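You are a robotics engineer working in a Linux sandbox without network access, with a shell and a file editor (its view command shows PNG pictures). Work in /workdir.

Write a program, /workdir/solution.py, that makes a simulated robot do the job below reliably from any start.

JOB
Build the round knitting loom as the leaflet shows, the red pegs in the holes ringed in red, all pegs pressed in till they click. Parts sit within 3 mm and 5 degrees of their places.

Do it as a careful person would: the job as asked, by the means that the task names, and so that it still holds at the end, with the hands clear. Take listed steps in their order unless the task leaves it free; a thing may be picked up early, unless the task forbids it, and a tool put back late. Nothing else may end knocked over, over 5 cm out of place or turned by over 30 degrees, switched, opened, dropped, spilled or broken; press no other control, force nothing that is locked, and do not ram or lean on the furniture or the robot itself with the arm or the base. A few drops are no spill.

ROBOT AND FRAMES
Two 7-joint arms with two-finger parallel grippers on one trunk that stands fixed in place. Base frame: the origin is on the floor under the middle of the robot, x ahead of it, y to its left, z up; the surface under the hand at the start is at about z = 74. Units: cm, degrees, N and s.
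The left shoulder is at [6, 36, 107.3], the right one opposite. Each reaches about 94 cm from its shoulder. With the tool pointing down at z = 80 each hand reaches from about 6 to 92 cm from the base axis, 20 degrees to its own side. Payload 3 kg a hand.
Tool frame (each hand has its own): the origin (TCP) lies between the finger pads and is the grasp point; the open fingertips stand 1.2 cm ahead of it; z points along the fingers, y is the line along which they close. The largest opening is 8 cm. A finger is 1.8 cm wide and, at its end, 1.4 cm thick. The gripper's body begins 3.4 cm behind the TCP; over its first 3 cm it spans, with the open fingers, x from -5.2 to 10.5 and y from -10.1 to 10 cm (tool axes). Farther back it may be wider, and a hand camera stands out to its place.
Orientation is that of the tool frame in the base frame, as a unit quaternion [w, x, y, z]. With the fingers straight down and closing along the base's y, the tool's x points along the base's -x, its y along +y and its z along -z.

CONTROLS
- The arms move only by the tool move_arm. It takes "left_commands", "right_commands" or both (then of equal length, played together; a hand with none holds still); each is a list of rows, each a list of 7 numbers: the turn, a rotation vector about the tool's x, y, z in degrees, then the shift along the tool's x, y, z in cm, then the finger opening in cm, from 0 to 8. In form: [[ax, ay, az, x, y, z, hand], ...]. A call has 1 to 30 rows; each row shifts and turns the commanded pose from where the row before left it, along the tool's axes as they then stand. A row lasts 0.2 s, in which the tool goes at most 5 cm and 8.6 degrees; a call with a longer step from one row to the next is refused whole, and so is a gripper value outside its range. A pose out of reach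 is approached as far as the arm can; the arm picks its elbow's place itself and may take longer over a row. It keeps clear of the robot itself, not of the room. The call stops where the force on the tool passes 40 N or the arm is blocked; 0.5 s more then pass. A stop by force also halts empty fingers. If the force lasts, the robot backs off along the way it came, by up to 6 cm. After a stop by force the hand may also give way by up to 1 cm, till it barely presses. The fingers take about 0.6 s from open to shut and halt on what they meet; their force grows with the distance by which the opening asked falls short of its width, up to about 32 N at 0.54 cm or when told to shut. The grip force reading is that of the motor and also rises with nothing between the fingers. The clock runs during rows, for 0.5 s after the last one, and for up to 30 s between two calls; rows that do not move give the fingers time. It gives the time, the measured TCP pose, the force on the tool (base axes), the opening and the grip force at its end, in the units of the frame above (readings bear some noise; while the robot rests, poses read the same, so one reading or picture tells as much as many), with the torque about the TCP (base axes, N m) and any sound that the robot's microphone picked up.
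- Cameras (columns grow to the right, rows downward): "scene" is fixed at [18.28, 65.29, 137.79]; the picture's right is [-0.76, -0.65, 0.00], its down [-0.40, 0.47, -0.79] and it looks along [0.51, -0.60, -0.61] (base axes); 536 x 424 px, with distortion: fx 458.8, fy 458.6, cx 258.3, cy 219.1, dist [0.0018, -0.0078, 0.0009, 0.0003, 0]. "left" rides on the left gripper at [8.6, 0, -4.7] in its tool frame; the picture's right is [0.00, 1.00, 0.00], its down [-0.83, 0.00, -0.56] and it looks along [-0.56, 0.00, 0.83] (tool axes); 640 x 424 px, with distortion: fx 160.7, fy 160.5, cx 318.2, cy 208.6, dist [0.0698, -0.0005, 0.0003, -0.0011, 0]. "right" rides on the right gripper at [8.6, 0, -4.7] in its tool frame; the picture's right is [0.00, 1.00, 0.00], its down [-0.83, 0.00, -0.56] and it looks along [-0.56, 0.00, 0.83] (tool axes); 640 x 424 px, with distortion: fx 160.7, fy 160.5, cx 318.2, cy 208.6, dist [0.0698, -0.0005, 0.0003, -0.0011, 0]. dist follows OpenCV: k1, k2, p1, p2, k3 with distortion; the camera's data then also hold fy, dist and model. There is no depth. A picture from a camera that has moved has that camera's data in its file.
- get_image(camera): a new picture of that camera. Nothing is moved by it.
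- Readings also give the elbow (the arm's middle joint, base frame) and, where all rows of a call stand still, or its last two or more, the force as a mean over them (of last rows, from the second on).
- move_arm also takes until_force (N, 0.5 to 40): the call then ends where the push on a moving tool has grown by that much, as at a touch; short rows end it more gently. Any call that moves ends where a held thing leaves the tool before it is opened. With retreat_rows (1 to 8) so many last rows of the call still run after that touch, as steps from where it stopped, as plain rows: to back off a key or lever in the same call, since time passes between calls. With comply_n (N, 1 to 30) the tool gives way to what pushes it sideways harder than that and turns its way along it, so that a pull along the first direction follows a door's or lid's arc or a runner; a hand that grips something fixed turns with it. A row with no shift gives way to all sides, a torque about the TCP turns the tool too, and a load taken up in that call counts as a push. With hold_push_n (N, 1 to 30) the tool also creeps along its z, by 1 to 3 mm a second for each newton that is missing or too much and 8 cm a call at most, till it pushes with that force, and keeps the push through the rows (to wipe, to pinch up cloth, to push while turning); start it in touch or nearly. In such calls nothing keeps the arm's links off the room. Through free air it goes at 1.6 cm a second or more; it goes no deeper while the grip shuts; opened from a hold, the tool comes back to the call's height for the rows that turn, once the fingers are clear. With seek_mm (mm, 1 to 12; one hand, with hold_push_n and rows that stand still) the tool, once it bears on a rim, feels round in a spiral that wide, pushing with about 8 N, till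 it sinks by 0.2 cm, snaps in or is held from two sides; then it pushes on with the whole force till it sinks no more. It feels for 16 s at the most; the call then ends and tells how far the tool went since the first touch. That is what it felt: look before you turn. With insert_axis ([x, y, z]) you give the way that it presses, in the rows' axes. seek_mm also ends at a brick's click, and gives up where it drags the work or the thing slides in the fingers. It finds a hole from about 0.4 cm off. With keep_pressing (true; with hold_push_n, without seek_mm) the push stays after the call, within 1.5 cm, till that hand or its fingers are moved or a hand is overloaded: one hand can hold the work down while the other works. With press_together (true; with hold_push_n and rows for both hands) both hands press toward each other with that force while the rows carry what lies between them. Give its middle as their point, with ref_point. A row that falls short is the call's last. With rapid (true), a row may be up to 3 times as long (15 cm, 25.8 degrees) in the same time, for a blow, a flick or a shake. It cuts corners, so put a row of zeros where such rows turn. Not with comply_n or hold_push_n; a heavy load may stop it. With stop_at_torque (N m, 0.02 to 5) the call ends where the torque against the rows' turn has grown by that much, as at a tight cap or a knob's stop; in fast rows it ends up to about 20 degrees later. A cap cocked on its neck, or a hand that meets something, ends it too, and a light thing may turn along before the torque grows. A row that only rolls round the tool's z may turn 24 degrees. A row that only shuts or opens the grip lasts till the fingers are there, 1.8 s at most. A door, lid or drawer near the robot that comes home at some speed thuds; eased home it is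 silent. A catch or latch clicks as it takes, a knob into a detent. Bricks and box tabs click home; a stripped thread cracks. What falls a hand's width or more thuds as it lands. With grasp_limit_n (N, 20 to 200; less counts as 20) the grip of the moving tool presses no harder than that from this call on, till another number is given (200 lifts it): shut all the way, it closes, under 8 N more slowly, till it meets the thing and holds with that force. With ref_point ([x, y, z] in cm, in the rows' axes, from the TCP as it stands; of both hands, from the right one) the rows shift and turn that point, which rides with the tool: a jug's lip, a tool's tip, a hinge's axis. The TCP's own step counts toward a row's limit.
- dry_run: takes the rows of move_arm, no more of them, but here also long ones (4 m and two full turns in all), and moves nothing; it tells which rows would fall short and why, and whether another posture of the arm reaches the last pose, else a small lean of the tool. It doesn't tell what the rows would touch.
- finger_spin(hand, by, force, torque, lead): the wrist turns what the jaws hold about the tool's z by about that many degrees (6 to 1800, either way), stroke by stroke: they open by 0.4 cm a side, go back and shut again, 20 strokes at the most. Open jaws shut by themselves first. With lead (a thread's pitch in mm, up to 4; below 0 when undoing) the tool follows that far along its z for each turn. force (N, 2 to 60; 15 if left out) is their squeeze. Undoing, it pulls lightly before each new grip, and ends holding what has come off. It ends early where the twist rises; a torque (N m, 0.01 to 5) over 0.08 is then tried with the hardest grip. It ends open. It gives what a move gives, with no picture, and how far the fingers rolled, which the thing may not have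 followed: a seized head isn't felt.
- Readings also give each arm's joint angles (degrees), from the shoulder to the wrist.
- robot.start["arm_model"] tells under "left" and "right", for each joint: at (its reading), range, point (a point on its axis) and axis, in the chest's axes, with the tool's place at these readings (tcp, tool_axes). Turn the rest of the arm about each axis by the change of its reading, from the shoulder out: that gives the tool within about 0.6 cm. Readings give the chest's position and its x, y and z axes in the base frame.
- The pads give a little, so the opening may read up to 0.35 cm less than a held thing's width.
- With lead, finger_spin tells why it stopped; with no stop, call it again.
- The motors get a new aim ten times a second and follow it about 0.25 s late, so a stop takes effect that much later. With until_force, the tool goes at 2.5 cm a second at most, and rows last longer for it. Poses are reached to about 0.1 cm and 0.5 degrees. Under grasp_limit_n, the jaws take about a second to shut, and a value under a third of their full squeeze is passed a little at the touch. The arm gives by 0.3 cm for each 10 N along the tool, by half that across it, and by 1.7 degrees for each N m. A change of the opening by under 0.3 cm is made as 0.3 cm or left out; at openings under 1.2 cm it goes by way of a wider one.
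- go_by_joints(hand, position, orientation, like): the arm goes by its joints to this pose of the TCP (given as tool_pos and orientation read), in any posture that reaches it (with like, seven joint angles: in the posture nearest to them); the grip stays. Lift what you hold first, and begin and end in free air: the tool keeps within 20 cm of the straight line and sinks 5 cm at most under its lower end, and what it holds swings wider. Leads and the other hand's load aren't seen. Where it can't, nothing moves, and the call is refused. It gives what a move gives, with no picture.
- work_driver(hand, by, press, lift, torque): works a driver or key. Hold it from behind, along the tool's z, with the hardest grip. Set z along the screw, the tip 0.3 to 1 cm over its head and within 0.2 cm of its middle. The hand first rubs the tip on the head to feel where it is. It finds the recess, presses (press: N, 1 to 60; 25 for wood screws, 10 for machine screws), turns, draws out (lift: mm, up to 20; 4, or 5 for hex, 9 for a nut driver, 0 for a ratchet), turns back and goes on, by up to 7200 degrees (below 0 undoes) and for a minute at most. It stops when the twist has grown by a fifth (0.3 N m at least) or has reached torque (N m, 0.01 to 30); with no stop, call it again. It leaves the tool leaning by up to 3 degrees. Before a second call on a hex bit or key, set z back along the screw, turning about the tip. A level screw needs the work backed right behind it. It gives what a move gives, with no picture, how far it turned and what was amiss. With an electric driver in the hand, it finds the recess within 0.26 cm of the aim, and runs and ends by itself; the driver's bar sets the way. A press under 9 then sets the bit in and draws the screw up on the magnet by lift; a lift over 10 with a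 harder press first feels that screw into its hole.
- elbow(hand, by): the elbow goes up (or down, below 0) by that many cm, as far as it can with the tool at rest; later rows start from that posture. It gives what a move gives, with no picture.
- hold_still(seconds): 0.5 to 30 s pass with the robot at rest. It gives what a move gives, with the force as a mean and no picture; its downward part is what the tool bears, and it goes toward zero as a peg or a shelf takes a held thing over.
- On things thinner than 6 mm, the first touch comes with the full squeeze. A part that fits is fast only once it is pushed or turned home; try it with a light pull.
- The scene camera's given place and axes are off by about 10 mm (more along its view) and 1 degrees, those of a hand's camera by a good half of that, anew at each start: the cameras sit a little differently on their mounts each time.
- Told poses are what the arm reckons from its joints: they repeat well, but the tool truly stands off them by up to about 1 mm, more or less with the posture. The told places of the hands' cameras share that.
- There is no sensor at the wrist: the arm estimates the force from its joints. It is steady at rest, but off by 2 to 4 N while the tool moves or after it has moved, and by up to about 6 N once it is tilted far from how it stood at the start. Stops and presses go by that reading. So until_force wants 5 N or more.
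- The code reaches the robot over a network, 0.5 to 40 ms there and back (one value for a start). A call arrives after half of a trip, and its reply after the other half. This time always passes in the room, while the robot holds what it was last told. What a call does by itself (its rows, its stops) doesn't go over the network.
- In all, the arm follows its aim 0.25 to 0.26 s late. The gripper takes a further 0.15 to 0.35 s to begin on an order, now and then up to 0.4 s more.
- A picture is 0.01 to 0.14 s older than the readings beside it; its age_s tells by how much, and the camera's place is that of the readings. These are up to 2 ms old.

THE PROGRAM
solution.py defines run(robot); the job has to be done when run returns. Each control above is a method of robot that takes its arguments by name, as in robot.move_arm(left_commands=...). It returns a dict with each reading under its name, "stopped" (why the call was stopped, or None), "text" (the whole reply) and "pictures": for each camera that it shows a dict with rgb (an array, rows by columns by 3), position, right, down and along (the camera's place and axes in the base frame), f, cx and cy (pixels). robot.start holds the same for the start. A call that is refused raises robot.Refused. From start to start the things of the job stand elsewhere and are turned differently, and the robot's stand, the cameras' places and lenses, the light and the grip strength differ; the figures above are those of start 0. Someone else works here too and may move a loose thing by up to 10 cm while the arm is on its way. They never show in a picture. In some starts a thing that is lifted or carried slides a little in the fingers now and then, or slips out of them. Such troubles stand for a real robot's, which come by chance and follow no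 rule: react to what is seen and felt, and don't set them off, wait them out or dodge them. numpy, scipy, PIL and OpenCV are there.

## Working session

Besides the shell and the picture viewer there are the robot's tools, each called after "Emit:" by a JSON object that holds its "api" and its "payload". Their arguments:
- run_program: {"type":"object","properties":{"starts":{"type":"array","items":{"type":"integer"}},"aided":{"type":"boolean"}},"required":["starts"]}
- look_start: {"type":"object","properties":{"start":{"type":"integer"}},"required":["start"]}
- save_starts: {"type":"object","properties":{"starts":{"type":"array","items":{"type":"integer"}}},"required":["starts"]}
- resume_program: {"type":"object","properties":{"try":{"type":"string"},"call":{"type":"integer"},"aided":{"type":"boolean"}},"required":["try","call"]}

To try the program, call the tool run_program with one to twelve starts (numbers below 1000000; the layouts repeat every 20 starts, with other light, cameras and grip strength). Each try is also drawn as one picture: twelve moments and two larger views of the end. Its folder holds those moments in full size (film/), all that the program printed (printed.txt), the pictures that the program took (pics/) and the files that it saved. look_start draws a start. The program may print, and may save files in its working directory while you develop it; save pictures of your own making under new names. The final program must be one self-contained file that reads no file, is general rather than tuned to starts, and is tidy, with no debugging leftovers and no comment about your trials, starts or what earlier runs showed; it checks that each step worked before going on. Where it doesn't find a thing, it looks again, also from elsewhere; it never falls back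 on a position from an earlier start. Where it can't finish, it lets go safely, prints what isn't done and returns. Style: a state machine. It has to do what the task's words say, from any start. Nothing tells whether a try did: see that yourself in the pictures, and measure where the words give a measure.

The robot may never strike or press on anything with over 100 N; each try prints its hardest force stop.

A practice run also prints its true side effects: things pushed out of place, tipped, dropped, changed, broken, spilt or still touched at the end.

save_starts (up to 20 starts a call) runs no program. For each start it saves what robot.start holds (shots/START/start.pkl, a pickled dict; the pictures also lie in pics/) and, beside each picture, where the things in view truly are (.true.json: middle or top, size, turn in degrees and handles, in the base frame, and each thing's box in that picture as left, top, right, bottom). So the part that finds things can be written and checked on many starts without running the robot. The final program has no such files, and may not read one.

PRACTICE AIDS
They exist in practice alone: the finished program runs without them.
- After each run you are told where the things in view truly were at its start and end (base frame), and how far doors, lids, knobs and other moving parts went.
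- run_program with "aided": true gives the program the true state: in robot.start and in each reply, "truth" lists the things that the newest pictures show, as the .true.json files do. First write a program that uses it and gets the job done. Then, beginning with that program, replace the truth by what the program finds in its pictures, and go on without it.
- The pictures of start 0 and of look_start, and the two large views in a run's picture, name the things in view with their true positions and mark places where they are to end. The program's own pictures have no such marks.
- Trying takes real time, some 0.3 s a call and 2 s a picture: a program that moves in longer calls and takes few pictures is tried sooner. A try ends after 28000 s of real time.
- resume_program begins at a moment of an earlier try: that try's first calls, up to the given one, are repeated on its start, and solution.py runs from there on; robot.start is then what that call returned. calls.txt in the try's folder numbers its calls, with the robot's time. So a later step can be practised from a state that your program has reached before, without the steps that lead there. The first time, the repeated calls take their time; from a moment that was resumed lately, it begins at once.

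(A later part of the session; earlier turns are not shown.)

```bash
cd /workdir; cp solution.py dev/final_034.py; sed -n 420,900p solution.py
```

```text
    guess = least_squares(lambda guess: np.r_[misses(guess).ravel() / 0.3, guess[:6] / 0.7], np.zeros(9),
                          loss="soft_l1", f_scale=2.0).x
    return (guess[:6], ring_of(guess)) if np.percentile(norm(misses(guess)), 80) < 0.8 else None


def grain_strength(view, ring):
    """How strongly the wood of the bare ring is streaked along the pose's x axis."""
    tone, seen = view.patch(ring, RING_RADII[1], 0.1)
    grid = square_grid(RING_RADII[1], 0.1)
    plain = np.float32(seen & (np.abs(np.abs(norm(grid) - HOLE_CIRCLE) - 1.35) < 0.65))
    shade = (tone[..., 2] + tone[..., 0] / 2) * plain
    fine, coarse = (cv2.GaussianBlur(shade, (0, 0), sigma) / (cv2.GaussianBlur(plain, (0, 0), sigma) + 1e-6)
                    for sigma in (0.8, 5.0))
    streaks = np.clip(fine - coarse, -0.1, 0.1) * plain
    return (sum(np.sum(streaks * np.roll(streaks, step, 1)) for step in range(5, 14))
            / sum(np.sum(streaks ** 2 * np.roll(plain, step, 1)) + 1e-6 for step in range(5, 14)))


def along_grain(views, ring):
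    """The ring's pose with x along its grain: the rims belong on its x and y axes."""
    poses = [ring @ level(0, 0, 0, 22.5 * k) for k in range(8)]
    return max(poses, key=lambda pose: sum(grain_strength(view, pose) for view in views))


def find_table_edge(view, before):
    """The x of the table's front edge: the farthest line before the kit along which the colour steps."""
    xs, ys = np.arange(before - 28, before, 0.25), view.eye[1] + np.arange(-45, 45, 1.0)
    tone, seen = view.sample(np.dstack([*np.meshgrid(xs, ys), np.full((len(ys), len(xs)), TABLE_Z)]))
    tone = cv2.blur(tone, (3, 3)) * (2.0, 2.0, 1.0)
    step = np.percentile(norm(tone[:, 6:] - tone[:, :-6]) * seen[:, 6:] * seen[:, :-6], 35, axis=0)
    last = np.flatnonzero(step >= min(0.2, 0.7 * step.max()))[-1]
    first = max(last - 7, 0)
    return xs[3 + first + step[first:last + 1].argmax()]


def find_slab(view, half, height, near, reach):
    """The pose of a slate-coloured rectangle, or None."""
    layers = [(height, slate, rectangle(half[0] - 0.8, half[1] - 0.8), 1.0),
              (height, slate, rectangle(half[0] + 0.8, half[1] + 0.8), -0.5),
              (height, slate, rectangle(half[0] + 3.0, half[1] + 3.0), -0.5)]
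    score, x, y, yaw = search(view, layers, near, reach, np.arange(-44, 45, 2.0), 0.4)
    return level(x, y, height, yaw) if score > 0.3 else None


def find_leaflet(view):
    """The middle of the leaflet's lower edge, with x pointing behind it, or None."""
    def line(x, first, last):
        return np.linspace((x, first, 0), (x, last, 0), 60)

    width = LEAFLET_HALF_WIDTH
    ends = np.vstack([line(1.0, width + 1, width + 3), line(1.0, -width - 3, -width - 1)])
    layers = [(TABLE_Z, whiteness, np.vstack([line(x, 0.5 - width, width - 0.5) for x in (0.8, 1.6)]), 1.0),
              (TABLE_Z, whiteness, np.vstack([line(x, -width, width) for x in (-0.8, -1.6)]), -0.8),
              (TABLE_Z, whiteness, ends, -0.2)]
    score, x, y, yaw = search(view, layers, *LEAFLET_AREA, np.arange(-24, 25, 1.5), 0.4)
    return level(x, y, TABLE_Z, yaw) if score > 0.3 else None


def rim_mark(angle):
    """A peg hole or a dowel hole. A rim's frame has its origin in the middle of its top, with x pointing outward."""
    radius = 0.33 if abs(angle) == 22.5 else 0.41
    return Mark(polar(HOLE_CIRCLE, angle, -0.05) - (HOLE_CIRCLE, 0, 0), radius, hole_shade)


RIM_MARKS = [rim_mark(angle) for angle in (-33.75, -22.5, -11.25, 11.25, 22.5, 33.75)]
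MARKS_PAST_RIM = [rim_mark(angle) for angle in (-56.25, 56.25)]
HOLE_MAP_CELL = 0.1


def is_pale_wood(view, points):
    red_green, green_blue, light = np.median(view.sample(points[None])[0][0], axis=0)
    return red_green < 0.05 and green_blue > -0.3 and light > -0.3


def red_side_up(view, rim):
    """Whether the red ring shows round a rim's first hole."""
    places = carry(rim, RIM_MARKS[0].place + np.array([circle(0.8, 12), circle(1.45, 12)]))
    ring, wood = np.median(view.sample(places)[0][..., 0], axis=1)
    return ring > max(wood + 0.1, 0.1)


def rim_through(view, holes, corner, first_hole):
    """The pose of the rim that best explains a map of holes, given the line of sight to its first one, and a score."""
    angles = np.array(list(itertools.product(np.arange(0, 360, 1.5), np.arange(-28, 29, 7.0), (-20.0, 0.0, 20.0))))
    axes = Rotation.from_euler("ZXY", angles, degrees=True).as_matrix()
    offsets = np.einsum("nij,kj->nki", axes, [mark.place - RIM_MARKS[0].place for mark in RIM_MARKS[1:]])
    guesses = []
    for height in np.arange(TABLE_Z + 1.6, MAT_Z + 4.0, 0.6):
        origin = view.eye + (first_hole - view.eye) * (height - view.eye[2]) / (corner[2] - view.eye[2])
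        rays = origin + offsets - view.eye
        on_map = view.eye + rays * (corner[2] - view.eye[2]) / rays[..., 2:]
        cells = np.clip(np.round((on_map - corner) / HOLE_MAP_CELL).astype(int), 0, len(holes) - 1)
        score = holes[cells[..., 1], cells[..., 0]].mean(1) - 0.003 * norm(angles[:, 1:])
        lowest = height + np.minimum(offsets[..., 2].min(1), 0)
        score[np.abs(lowest - TABLE_Z - 2.6) > 1.1] = -1
        guesses.append((frame(origin, axes[score.argmax()]) @ frame(-RIM_MARKS[0].place), score.max()))
    return max(guesses, key=lambda entry: entry[1])


def find_rims(view, near, reach):
    """The poses of the rims that show near a place, each told by its row of holes in pale wood.

    The holes look the same from both sides, so a rim that lies upside down is given as if it lay right.
    """
    plane = frame((*near[:2], MAT_Z + 1.2))
    tone, seen = view.patch(plane, reach + 11, HOLE_MAP_CELL)
    holes = np.pad(hole_evidence(tone, HOLE_MAP_CELL) * seen, 1)
    corner = carry(plane, -HOLE_MAP_CELL * (len(holes) // 2) * np.array([1, 1, 0]))
    _, _, _, middles = cv2.connectedComponentsWithStats(np.uint8(holes > 0.62))
    rims = []
    for hole in corner + HOLE_MAP_CELL * np.pad(middles[1:], ((0, 0), (0, 1))):
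        if norm((hole - near)[:2]) > reach + 5 or not is_pale_wood(view, hole + circle(1.4, 12)):
            continue
        guess, score = rim_through(view, holes, corner, hole)
        if score > 0.5:
            rim, agreeing = fit(view, guess, RIM_MARKS, (0.5, 0.5, 0.5, 5, 5, 3), (0.45, 0.3))
            goes_on = any(spot(view, rim, mark, 0.4) is not None for mark in MARKS_PAST_RIM)
            if agreeing >= 5 and (red_side_up(view, rim) or not goes_on):
                rims.append(rim)
    return rims


def peg_edges():
    """Points on the edges that a peg shows to an eye along +x, and the directions across these edges.

    A peg's frame has its origin on top of the head, and its z points from the tip to the head.
    """
    rows = [(0.0, 0.53, angle, -0.2, 1.0) for angle in (140, 165, 195, 220)]
    rows += [(0.0, 0.53, angle, 0.2, -1.0) for angle in (-40, -15, 15, 40)]
    rows += [(0.42, 0.8, angle, 0.2, -1.0) for angle in (-35, -12, 12, 35)]
    rows += [(PEG_LENGTH, 0.27, angle, 1.0, -1.0) for angle in (-50, -30, -10, 10, 30, 50)]
    sides = [(0.15, 0.63, 100, 0.7), (0.28, 0.72, 100, 0.7), (0.42, 0.8, 85, 0.0), (0.58, 0.73, 75, -0.4),
             (3.8, 0.65, 87, 0.0), (4.0, 0.65, 87, 0.0), (4.1, 0.65, 50, -1.0), (4.1, 0.65, 62, -1.0)]
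    sides += [(depth, 0.4, 88, 0.0) for depth in (5.0, 5.4, 5.8, 6.2)]
    rows += [(depth, radius, sign * angle, 1.0, rise) for depth, radius, angle, rise in sides for sign in (-1, 1)]
    depth, radius, angle, outward, rise = np.array(rows).T
    return polar(radius, angle, -depth), polar(outward, angle, rise)


def edge_contrast(view, pivot, steps, width):
    """How well the picture shows a peg's edges, from 0 to 1, for each step away from a pose of its grip point."""
    facing = turn((0, 0, bearing(carry(inverse(pivot), view.eye))))
    points, directions = (array @ facing.T for array in peg_edges())
    points = points + PEG_GRIP_DEPTH * UP
    across = view.project(carry(pivot, points + 0.05 * directions)) - view.project(carry(pivot, points))
    across *= width / (norm(across)[:, None] + 1e-9)
    pixels = view.project(carry(pivot, points @ turn(-steps[:, 3:]) + steps[:, None, :3]))

    def change(way):
        first, second = (cv2.remap(view.tone, np.float32(pixels + sign * way), None, cv2.INTER_LINEAR)
                         for sign in (-1, 1))
        return norm((first - second) * (2.5, 2.5, 1.0))

    edge = change(across)
    return np.mean(edge / (0.3 + edge + change(across[:, ::-1] * (1, -1))), axis=1)


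def fit_peg(views, start, leeway, usual):
    """Moves a peg's pose until its edges meet the pictures; gives the pose and their contrast.

    leeway and usual tell how far it can be off, and how far it mostly is, along and about its axes.
    """
    pivot, best = start @ frame(-PEG_GRIP_DEPTH * UP), np.zeros(6)
    scatter = np.random.default_rng(0).uniform(-1, 1, (6, 4000, 6))
    for stage, draws in enumerate(scatter):
        steps = best + draws * np.abs(draws) ** 0.5 * leeway * 0.55 ** stage
        contrast = np.mean([edge_contrast(view, pivot, steps, max(2.0 - 0.3 * stage, 1.2)) for view in views], axis=0)
        winner = np.argmax(contrast - 0.012 * np.log1p((steps / usual) ** 2).sum(1))
        best = steps[winner]
    return nudged(pivot, best) @ frame(PEG_GRIP_DEPTH * UP), contrast[winner]


def peg_pixels(view, colour):
    """Where a picture has the colour of a peg, thin lines left out."""
    red_green, green_blue, light = np.moveaxis(cv2.blur(view.tone, (3, 3)), -1, 0)
    white = (green_blue < -0.24) & (np.abs(red_green - 0.6 * green_blue - 0.025) < 0.08) & (light > -0.05)
    return cv2.morphologyEx(np.float32(red_green > 0.4 if colour == "red" else white), cv2.MORPH_OPEN, np.ones((3, 3)))


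def carve(views, colour, near, reach):
    """The clouds of points that have a peg's colour in all the pictures that show them, the largest first."""
    heights = np.arange(TABLE_Z + 0.3, SEATED_PEG_TOP, 0.25)
    space = np.array([square_grid(reach, 0.25) + (*near[:2], z) for z in heights])
    sightings, doubts = 0, 0
    for view in views:
        coloured, seen = view.sample(np.vstack(space), peg_pixels(view, colour))
        sightings, doubts = sightings + seen, doubts + (seen & (coloured < 0.5))
    solid = ((sightings >= 2) & (doubts == 0)).reshape(space.shape[:3])
    labels, count = ndimage.label(ndimage.binary_dilation(solid, iterations=2))
    clouds = [space[solid & (labels == label + 1)] for label in range(count)]
    return sorted((cloud for cloud in clouds if 100 < len(cloud) < 2500), key=len, reverse=True)


def peg_in_cloud(views, cloud):
    """The pose, with x upward, of the peg that a cloud of points outlines, and the contrast of its edges."""
    middle = cloud.mean(0)
    axis = np.linalg.svd(cloud - middle, full_matrices=False)[2][0]
    fits = []
    for head in (axis, -axis):
        start = frame(middle + 2.7 * head, turn(swing(UP, head)))
        fits.append(fit_peg(views, start, (0.8, 0.8, 1.2, 16, 16, 0), (1, 1, 1, 10, 10, 1)))
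    peg, contrast = max(fits, key=lambda entry: entry[1])
    return peg @ level(0, 0, 0, bearing(peg[2, :2])), contrast


# ---------------------------------------------------------------- arms

def spare_reach(side, pose):
    """How much farther the arm could stretch at this tool pose."""
    flange = pose[:3, 3] - WRIST_ALONG * pose[:3, 2] - SHOULDER[side]
    along = flange @ pose[:3, 2]
    aside = math.sqrt(max(flange @ flange - along ** 2, 0.0))
    return ARM_LENGTH - math.hypot(along, aside - WRIST_ASIDE)


def twist_of(side, pose, near=None):
    """The tool's yaw against the arm's heading, unwrapped into the wrist's range."""
    if near is None:
        near = sum(TWIST_RANGE[side]) / 2
    heading = bearing(pose[:3, 3] - WRIST_ALONG * pose[:3, 2] - SHOULDER[side])
    return near + wrap(tilt_and_yaw(pose)[1] - heading - near)


def spare_twist(side, pose):
    low, high = TWIST_RANGE[side]
    twist = twist_of(side, pose)
    return min(twist - low, high - twist)


def hand_points(opening):
    """Points on the hand's surface in the tool frame, with a little room around the body."""
    parts = [sheet((-5.2, 3.5), (-10.3, 10.3), 1.0, -3.0), sheet((3.5, 10.7), (-2.2, 2.2), 1.0, -3.0)]
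    parts += [rectangle(4.4, 10.3, 1.5) + (-0.8, 0, z) for z in (-5.0, -7.5, -10.0)]
    parts += [rectangle(3.6, 2.2, 1.5) + (7.1, 0, z) for z in (-5.0, -7.0)]
    parts += [circle(6.0, 16, z) for z in (-13.0, -17.0, -21.0, -26.0)]
    for z, thickness in ((1.2, 1.4), (0.0, 1.6), (-1.2, 1.9), (-2.1, 2.3)):
        finger = sheet((-0.9, 0.9), (opening / 2, opening / 2 + thickness), 0.6, z)
        parts += [finger, finger * (1, -1, 1)]
    return np.vstack(parts)


class Arm:
    """One arm with its gripper and camera; keeps track of the commanded pose and of the part in the hand."""

    def __init__(self, robot, side):
        self.robot, self.side = robot, side
        self.mount, self.calibrated = np.zeros(6), False
        self.part = self.in_hand = None
        self.clicks = 0
        self.read(robot.start)
        self.aim, self.opening = self.pose, min(self.gap, 8.0)
        self.table_tone = table_tone(View(robot.start["pictures"][side], self.pose[:3, 3], self.gap, self.mount))
        self.rest = frame((38.0, 1.42 * SHOULDER[side][1], 102.0), tool_axes(0.55 * SHOULDER[side][1]))

    def read(self, reply):
        """Takes this arm's readings from a reply, and counts the clicks that were heard."""
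        w, x, y, z = reply[f"{self.side}_orientation"]
        self.pose = frame(reply[f"{self.side}_tool_pos"], Rotation.from_quat([x, y, z, w]).as_matrix())
        self.gap = reply[f"{self.side}_finger_gap"]
        self.force = np.array(reply[f"{self.side}_ft_force"], float)
        self.stopped = bool(reply.get("stopped"))
        self.clicks += any(sound in str(reply.get("heard")) for sound in ("snap", "click"))

    def look(self):
        picture = self.robot.get_image(camera=self.side)["pictures"][self.side]
        return View(picture, self.pose[:3, 3], self.gap, self.mount, self.table_tone)

    def reaches(self, pose, spare=0.8):
        return spare_reach(self.side, pose) > spare and spare_twist(self.side, pose) > 8

    def holds(self, part):
        return self.opening == 0 and part.gaps[0] < self.gap < part.gaps[1]

    def carrying(self, pose):
        """The tool pose that brings the part in the hand to a pose."""
        return pose @ inverse(self.in_hand)

    def height_over(self, pose):
        """How far the part in the hand is above a pose."""
        return (self.pose @ self.in_hand - pose)[2, 3]

    def send(self, rows, **options):
        """Plays rows; tells whether they ran to their end."""
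        for first in range(0, len(rows), 30):
            part = [[*map(float, row), float(self.opening)] for row in rows[first:first + 30]]
            self.read(self.robot.move_arm(**{f"{self.side}_commands": part}, **options))
            if self.stopped:
                self.aim = self.pose
                return False
        return True

    def path(self, start, end, pace):
        """Poses along a straight line, with the wrist turning the way that its range allows."""
        (tilt0, yaw0), (tilt1, yaw1) = tilt_and_yaw(start), tilt_and_yaw(end)
        twist = twist_of(self.side, end) - twist_of(self.side, start)
        spin = twist + wrap(yaw1 - yaw0 - twist)
        shift = end[:3, 3] - start[:3, 3]
        count = max(1, math.ceil(norm(shift) / pace), math.ceil((abs(spin) + norm(tilt1 - tilt0)) / 8.0))
        return [frame(start[:3, 3] + s * shift, turn(tilt0 + s * (tilt1 - tilt0)) @ tool_axes(yaw0 + s * spin))
                for s in np.arange(1, count + 1) / count]

    def rows_through(self, poses, pace):
        """Rows that lead through the poses, with a halt at each."""
        rows, at = [], self.aim
        for pose in poses:
            for following in self.path(at, pose, pace):
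                step = inverse(at) @ following
                rows.append([*turn_vector(step), *step[:3, 3]])
                at = following
            rows.append(STILL)
        return rows

    def move(self, *poses, pace=4.0, opening=None, **options):
        """Moves through the poses; tells whether the tool got to the last one."""
        if opening is not None:
            self.opening = opening
        if not self.send(self.rows_through(poses, pace), **options):
            return False
        miss = inverse(poses[-1]) @ self.pose
        arrived = norm(miss[:3, 3]) < 0.3 and norm(turn_vector(miss)) < 1.2
        share = 0.25 if arrived else 1.0 if norm(self.force) < 5 else 0.0
        self.aim = nudged(poses[-1], share * np.r_[miss[:3, 3], turn_vector(miss)])
        return arrived

    def rise(self, height, pace=1.0):
        self.move(shifted(self.pose, height * UP), pace=pace)

    def seek(self):
        """Feels round for the hole or the dowels under the part in the hand."""
        self.send([STILL] * 3, hold_push_n=8, seek_mm=5, insert_axis=(-self.pose[2, :3]).tolist())
        self.aim = self.pose

    def grip(self, opening):
        self.opening = opening
        self.send([STILL])

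    def release(self, opening):
        """Takes the load off the arm, then opens the fingers."""
        if norm(self.force) > 5:
            self.move(self.pose)
        self.grip(opening)
        self.part = None


# ---------------------------------------------------------------- what is known of the table

RIM_TOP = sector(RIM_RADII, RIM_HALF_ANGLE, 0.3) - (HOLE_CIRCLE, 0, 0)
PEG_HEAD = np.vstack([circle(0.75, 16), circle(0.35, 6)])

# A part: how wide the fingers open for it, the gaps that they show when they hold it, and points on it.
Part = collections.namedtuple("Part", "opening gaps body")
RING = Part(7.2, (4.5, 5.4), sector(RING_RADII, 180, 0.35))
RIM = Part(5.3, (3.5, 4.4), np.vstack([RIM_TOP[::2], RIM_TOP[::2] - RIM_HEIGHT * UP]))
PEG = Part(2.8, (1.0, 1.7), np.vstack([circle(0.65 if depth < PEG_LENGTH - PEG_STEM else 0.4, 6, -depth)
                                       for depth in np.linspace(0, PEG_LENGTH, 20)]))

# A peg that has fallen.
Stray = collections.namedtuple("Stray", "colour pose")

HOLDER_PLACES = np.array([(HOLDER_PITCH * x, HOLDER_PITCH * y, HOLDER_PEG_TOP - HOLDER_Z)
                          for x in (-1.5, -0.5, 0.5, 1.5) for y in (-1.5, -0.5, 0.5, 1.5)])
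LOOM_PLACES = polar(HOLE_CIRCLE, HOLE_ANGLES, SEATED_PEG_TOP - RING_Z)
DOWEL_TOPS = polar(HOLE_CIRCLE, 22.5 + 45 * np.arange(8), 1.2)
RIM_ENDS = np.array([RIM_MARKS[0].place, RIM_MARKS[-1].place])
OTHER_FACE = frame(-RIM_HEIGHT * UP, turn((180, 0, 0)))
RIM_SEATS = [level(*polar(HOLE_CIRCLE, 90 * quarter, RIM_HEIGHT), 90 * quarter) for quarter in range(4)]


def colour_for(hole):
    """Each rim has the red ring round its first hole."""
    return "white" if hole % 4 else "red"


def head_mark(top, colour):
    return Mark(top - HEAD_DEPTH * UP, 0.8, red_shade if colour == "red" else white_shade)


class Relief:
    """The height of the highest thing at each place on the table."""

    CELL, CORNER, SHAPE = 0.2, np.array([20.0, -80.0]), (550, 850)

    def __init__(self, points):
        self.heights = np.full(self.SHAPE, TABLE_Z, np.float32)
        np.maximum.at(self.heights, self.cells(points), points[:, 2])
        self.heights = cv2.dilate(self.heights, np.ones((3, 3), np.uint8))

    def cells(self, points):
        cells = np.clip(np.round((points[..., :2] - self.CORNER) / self.CELL), 0, np.array(self.SHAPE) - 1)
        return cells[..., 0].astype(int), cells[..., 1].astype(int)

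    def clearance(self, pose, points):
        """The least height of some points, given in the axes of a pose, over what lies under them."""
        points = carry(pose, points)
        return np.min(points[:, 2] - self.heights[self.cells(points)])

    def in_sight(self, eye, point):
        ray = (eye - point) / norm(eye - point)
        return self.clearance(np.eye(4), point + np.outer(np.arange(1.5, norm(eye - point), 0.4), ray)) > 0

    def room(self, points, height):
        """How far the points are from anything that rises above a height."""
        free = np.uint8(self.heights < height)
        return self.CELL * cv2.distanceTransform(free, cv2.DIST_L2, 5)[self.cells(points)]


class Bench:
    """Where the things on the table are, and how far the loom is built."""

    def __init__(self):
        self.edge = self.leaflet = self.mat = self.holder = self.loom = None
        self.loose_rims, self.strays = [], []
        self.stock = dict.fromkeys(range(16))  # the colour at each place of the holder that is taken
        self.rims = set()  # the quarters that have their rim
        self.pegs = set()  # the holes that have their peg
        self.clicked, self.proud = set(), set()  # those where it has clicked, and where it may have come up again

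    def phase(self):
        return "rims" if len(self.rims) < 4 else "pegs"

    def seat(self, quarter):
        return self.loom @ RIM_SEATS[quarter]

    def off_seat(self, rim, quarter):
        """How far a rim's outer holes are from where they belong on a quarter."""
        return norm(carry(rim, RIM_ENDS) - carry(self.seat(quarter), RIM_ENDS)).max()

    def in_loom(self, hole, yaw=0.0):
        return level(*carry(self.loom, LOOM_PLACES[hole]), yaw)

    def in_holder(self, place, yaw=0.0):
        return level(*carry(self.holder, HOLDER_PLACES[place]), yaw)

    def forget_stock(self):
        """Counts every place of the holder as taken, by a peg of unknown colour."""
        self.stock = dict.fromkeys(range(16))

    def next_hole(self, colour):
        return min(hole for hole in range(16) if hole not in self.pegs and colour_for(hole) == colour)

    def wanted(self):
        """How many pegs of each colour the loom still lacks."""
        return collections.Counter(colour_for(hole) for hole in range(16) if hole not in self.pegs)

    def doubtful(self):
        """The holes whose peg is not known to be home."""
        return self.pegs - (self.clicked - self.proud)

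    def missing(self):
        """The colours of which the holder has too few, red first."""
        return sorted(self.wanted() - collections.Counter(self.stock.values()))

    def leaflet_points(self):
        """Points on the leaning leaflet and over the space behind it."""
        if self.leaflet is None:
            return np.zeros((0, 3))
        points = sheet((-1.0, 26.0), (-LEAFLET_HALF_WIDTH - 1, LEAFLET_HALF_WIDTH + 1), 0.35)
        points[:, 2] = np.minimum((points[:, 0] + 1) / math.tan(math.radians(LEAFLET_LEAN)), 30.0)
        return carry(self.leaflet, points)

    def relief(self, loom=True, but=None, but_place=None):
        """The heights of all that is known, but for one loose part or one place of the holder."""
        clouds = [self.leaflet_points()] + [carry(rim, RIM_TOP) for rim in self.loose_rims if rim is not but]
        clouds += [carry(stray.pose, PEG.body) for stray in self.strays if stray is not but]
        for slab, (length, width) in ((self.mat, MAT_HALF), (self.holder, HOLDER_HALF)):
            if slab is not None:
                clouds.append(carry(slab, sheet((-length, length), (-width, width), 0.35)))
        if self.holder is not None:
            clouds += [carry(self.in_holder(place), PEG_HEAD) for place in self.stock if place != but_place]
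        if loom and self.loom is not None:
            clouds += [carry(self.loom, RING.body), carry(self.loom, DOWEL_TOPS)]
            clouds += [carry(self.seat(quarter), RIM_TOP) for quarter in self.rims]
            clouds += [carry(self.in_loom(hole), PEG_HEAD) for hole in self.pegs]
        return Relief(np.vstack(clouds))

    def loom_marks(self):
        """The holes and the heads that the loom shows, as far as it is built."""
        marks = [RING_MARKS[hole] for hole in range(16) if hole // 4 not in self.rims]
        for quarter in self.rims:
            for mark, hole in zip(RIM_MARKS, (0, None, 1, 2, None, 3)):
                if hole is None or 4 * quarter + hole not in self.pegs:
```

View /workdir/runs/034_start36750/film.png

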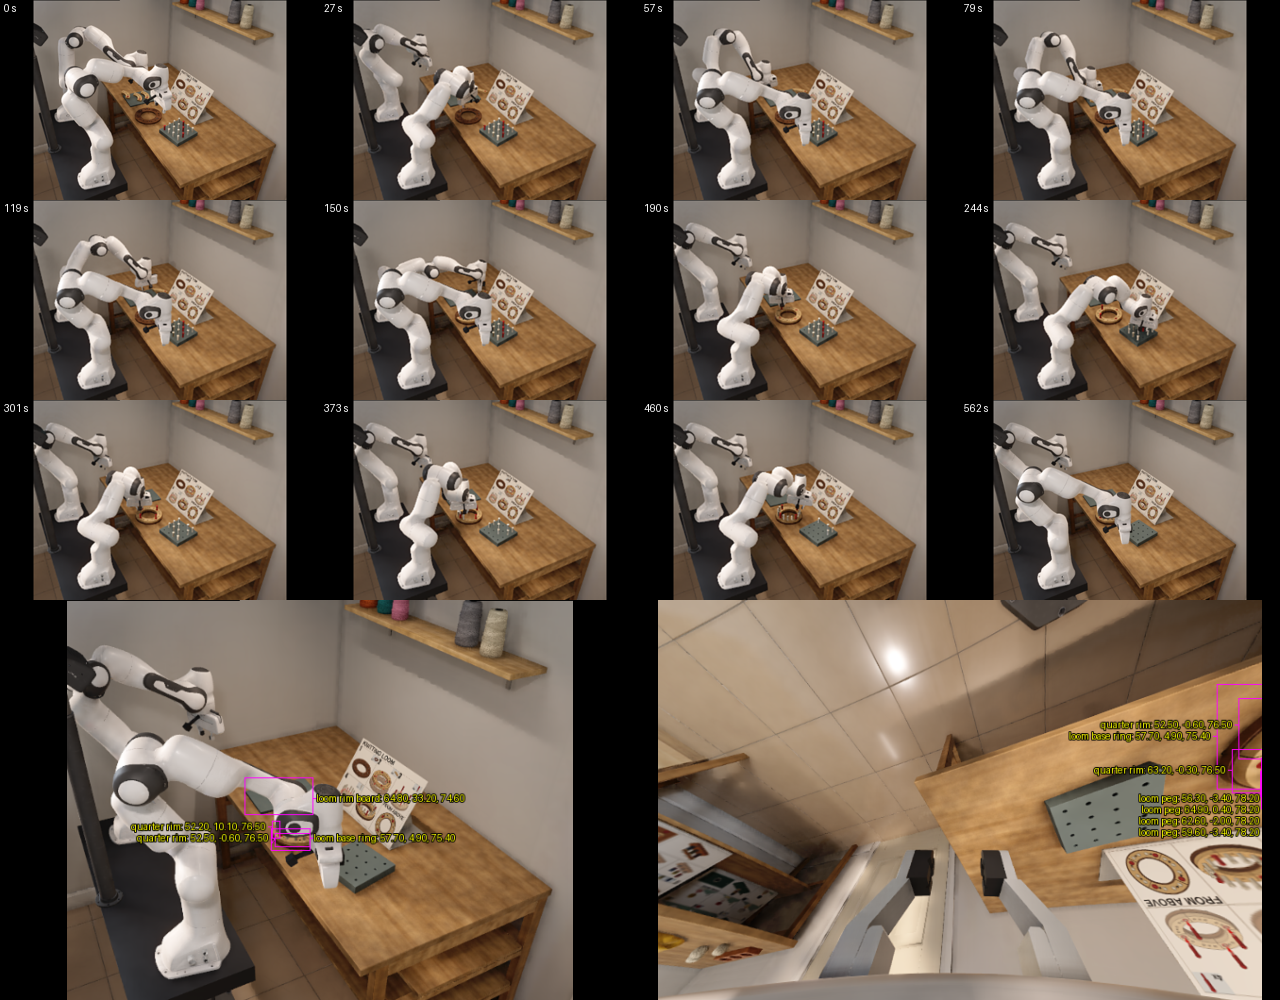

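```bash
cd /workdir && ls runs/034_start36750 runs/034_start36750/film; ls runs/034_start36750/pics | tail -12; tail -20 runs/034_start36750/calls.txt | cut -c1-200; cat runs/034_start36750/printed.txt; for d in runs/034_*; do echo $d $(grep -ciE "snap|click" $d/calls.txt) $(grep -ci "left the tool" $d/calls.txt); done
```

```text
runs/034_start36750:
calls.txt
film
film.png
pics
printed.txt
solution.py

runs/034_start36750/film:
00_0s.png
01_27s.png
02_57s.png
03_79s.png
04_119s.png
05_150s.png
06_190s.png
07_244s.png
08_301s.png
09_373s.png
10_460s.png
11_562s.png
343_right.json
343_right.png
350_right.json
350_right.png
358_right.json
358_right.png
365_right.json
365_right.png
373_right.json
373_right.png
375_right.json
375_right.png
314 527.4 s move_arm
315 530.4 s move_arm
316 530.4 s get_image
317 532.7 s move_arm
318 535.1 s move_arm
319 536.2 s move_arm
320 537.5 s move_arm
321 541.1 s move_arm
322 541.2 s get_image
323 542.8 s move_arm
324 545.4 s move_arm
325 547.3 s move_arm
326 548.3 s move_arm
327 549.6 s move_arm
328 550.8 s move_arm
329 554.5 s move_arm
330 554.5 s get_image
331 557.6 s move_arm
332 557.7 s get_image
333 561.9 s move_arm
Done: the loom is built.
runs/034_start25639 0 0
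runs/034_start26740 0 0
runs/034_start27841 0 0
runs/034_start28942 0 0
runs/034_start29043 0 0
runs/034_start30144 0 0
runs/034_start31245 0 0
runs/034_start32346 0 0
runs/034_start33447 0 0
runs/034_start34548 0 0
runs/034_start35649 0 0
runs/034_start36750 0 0
```

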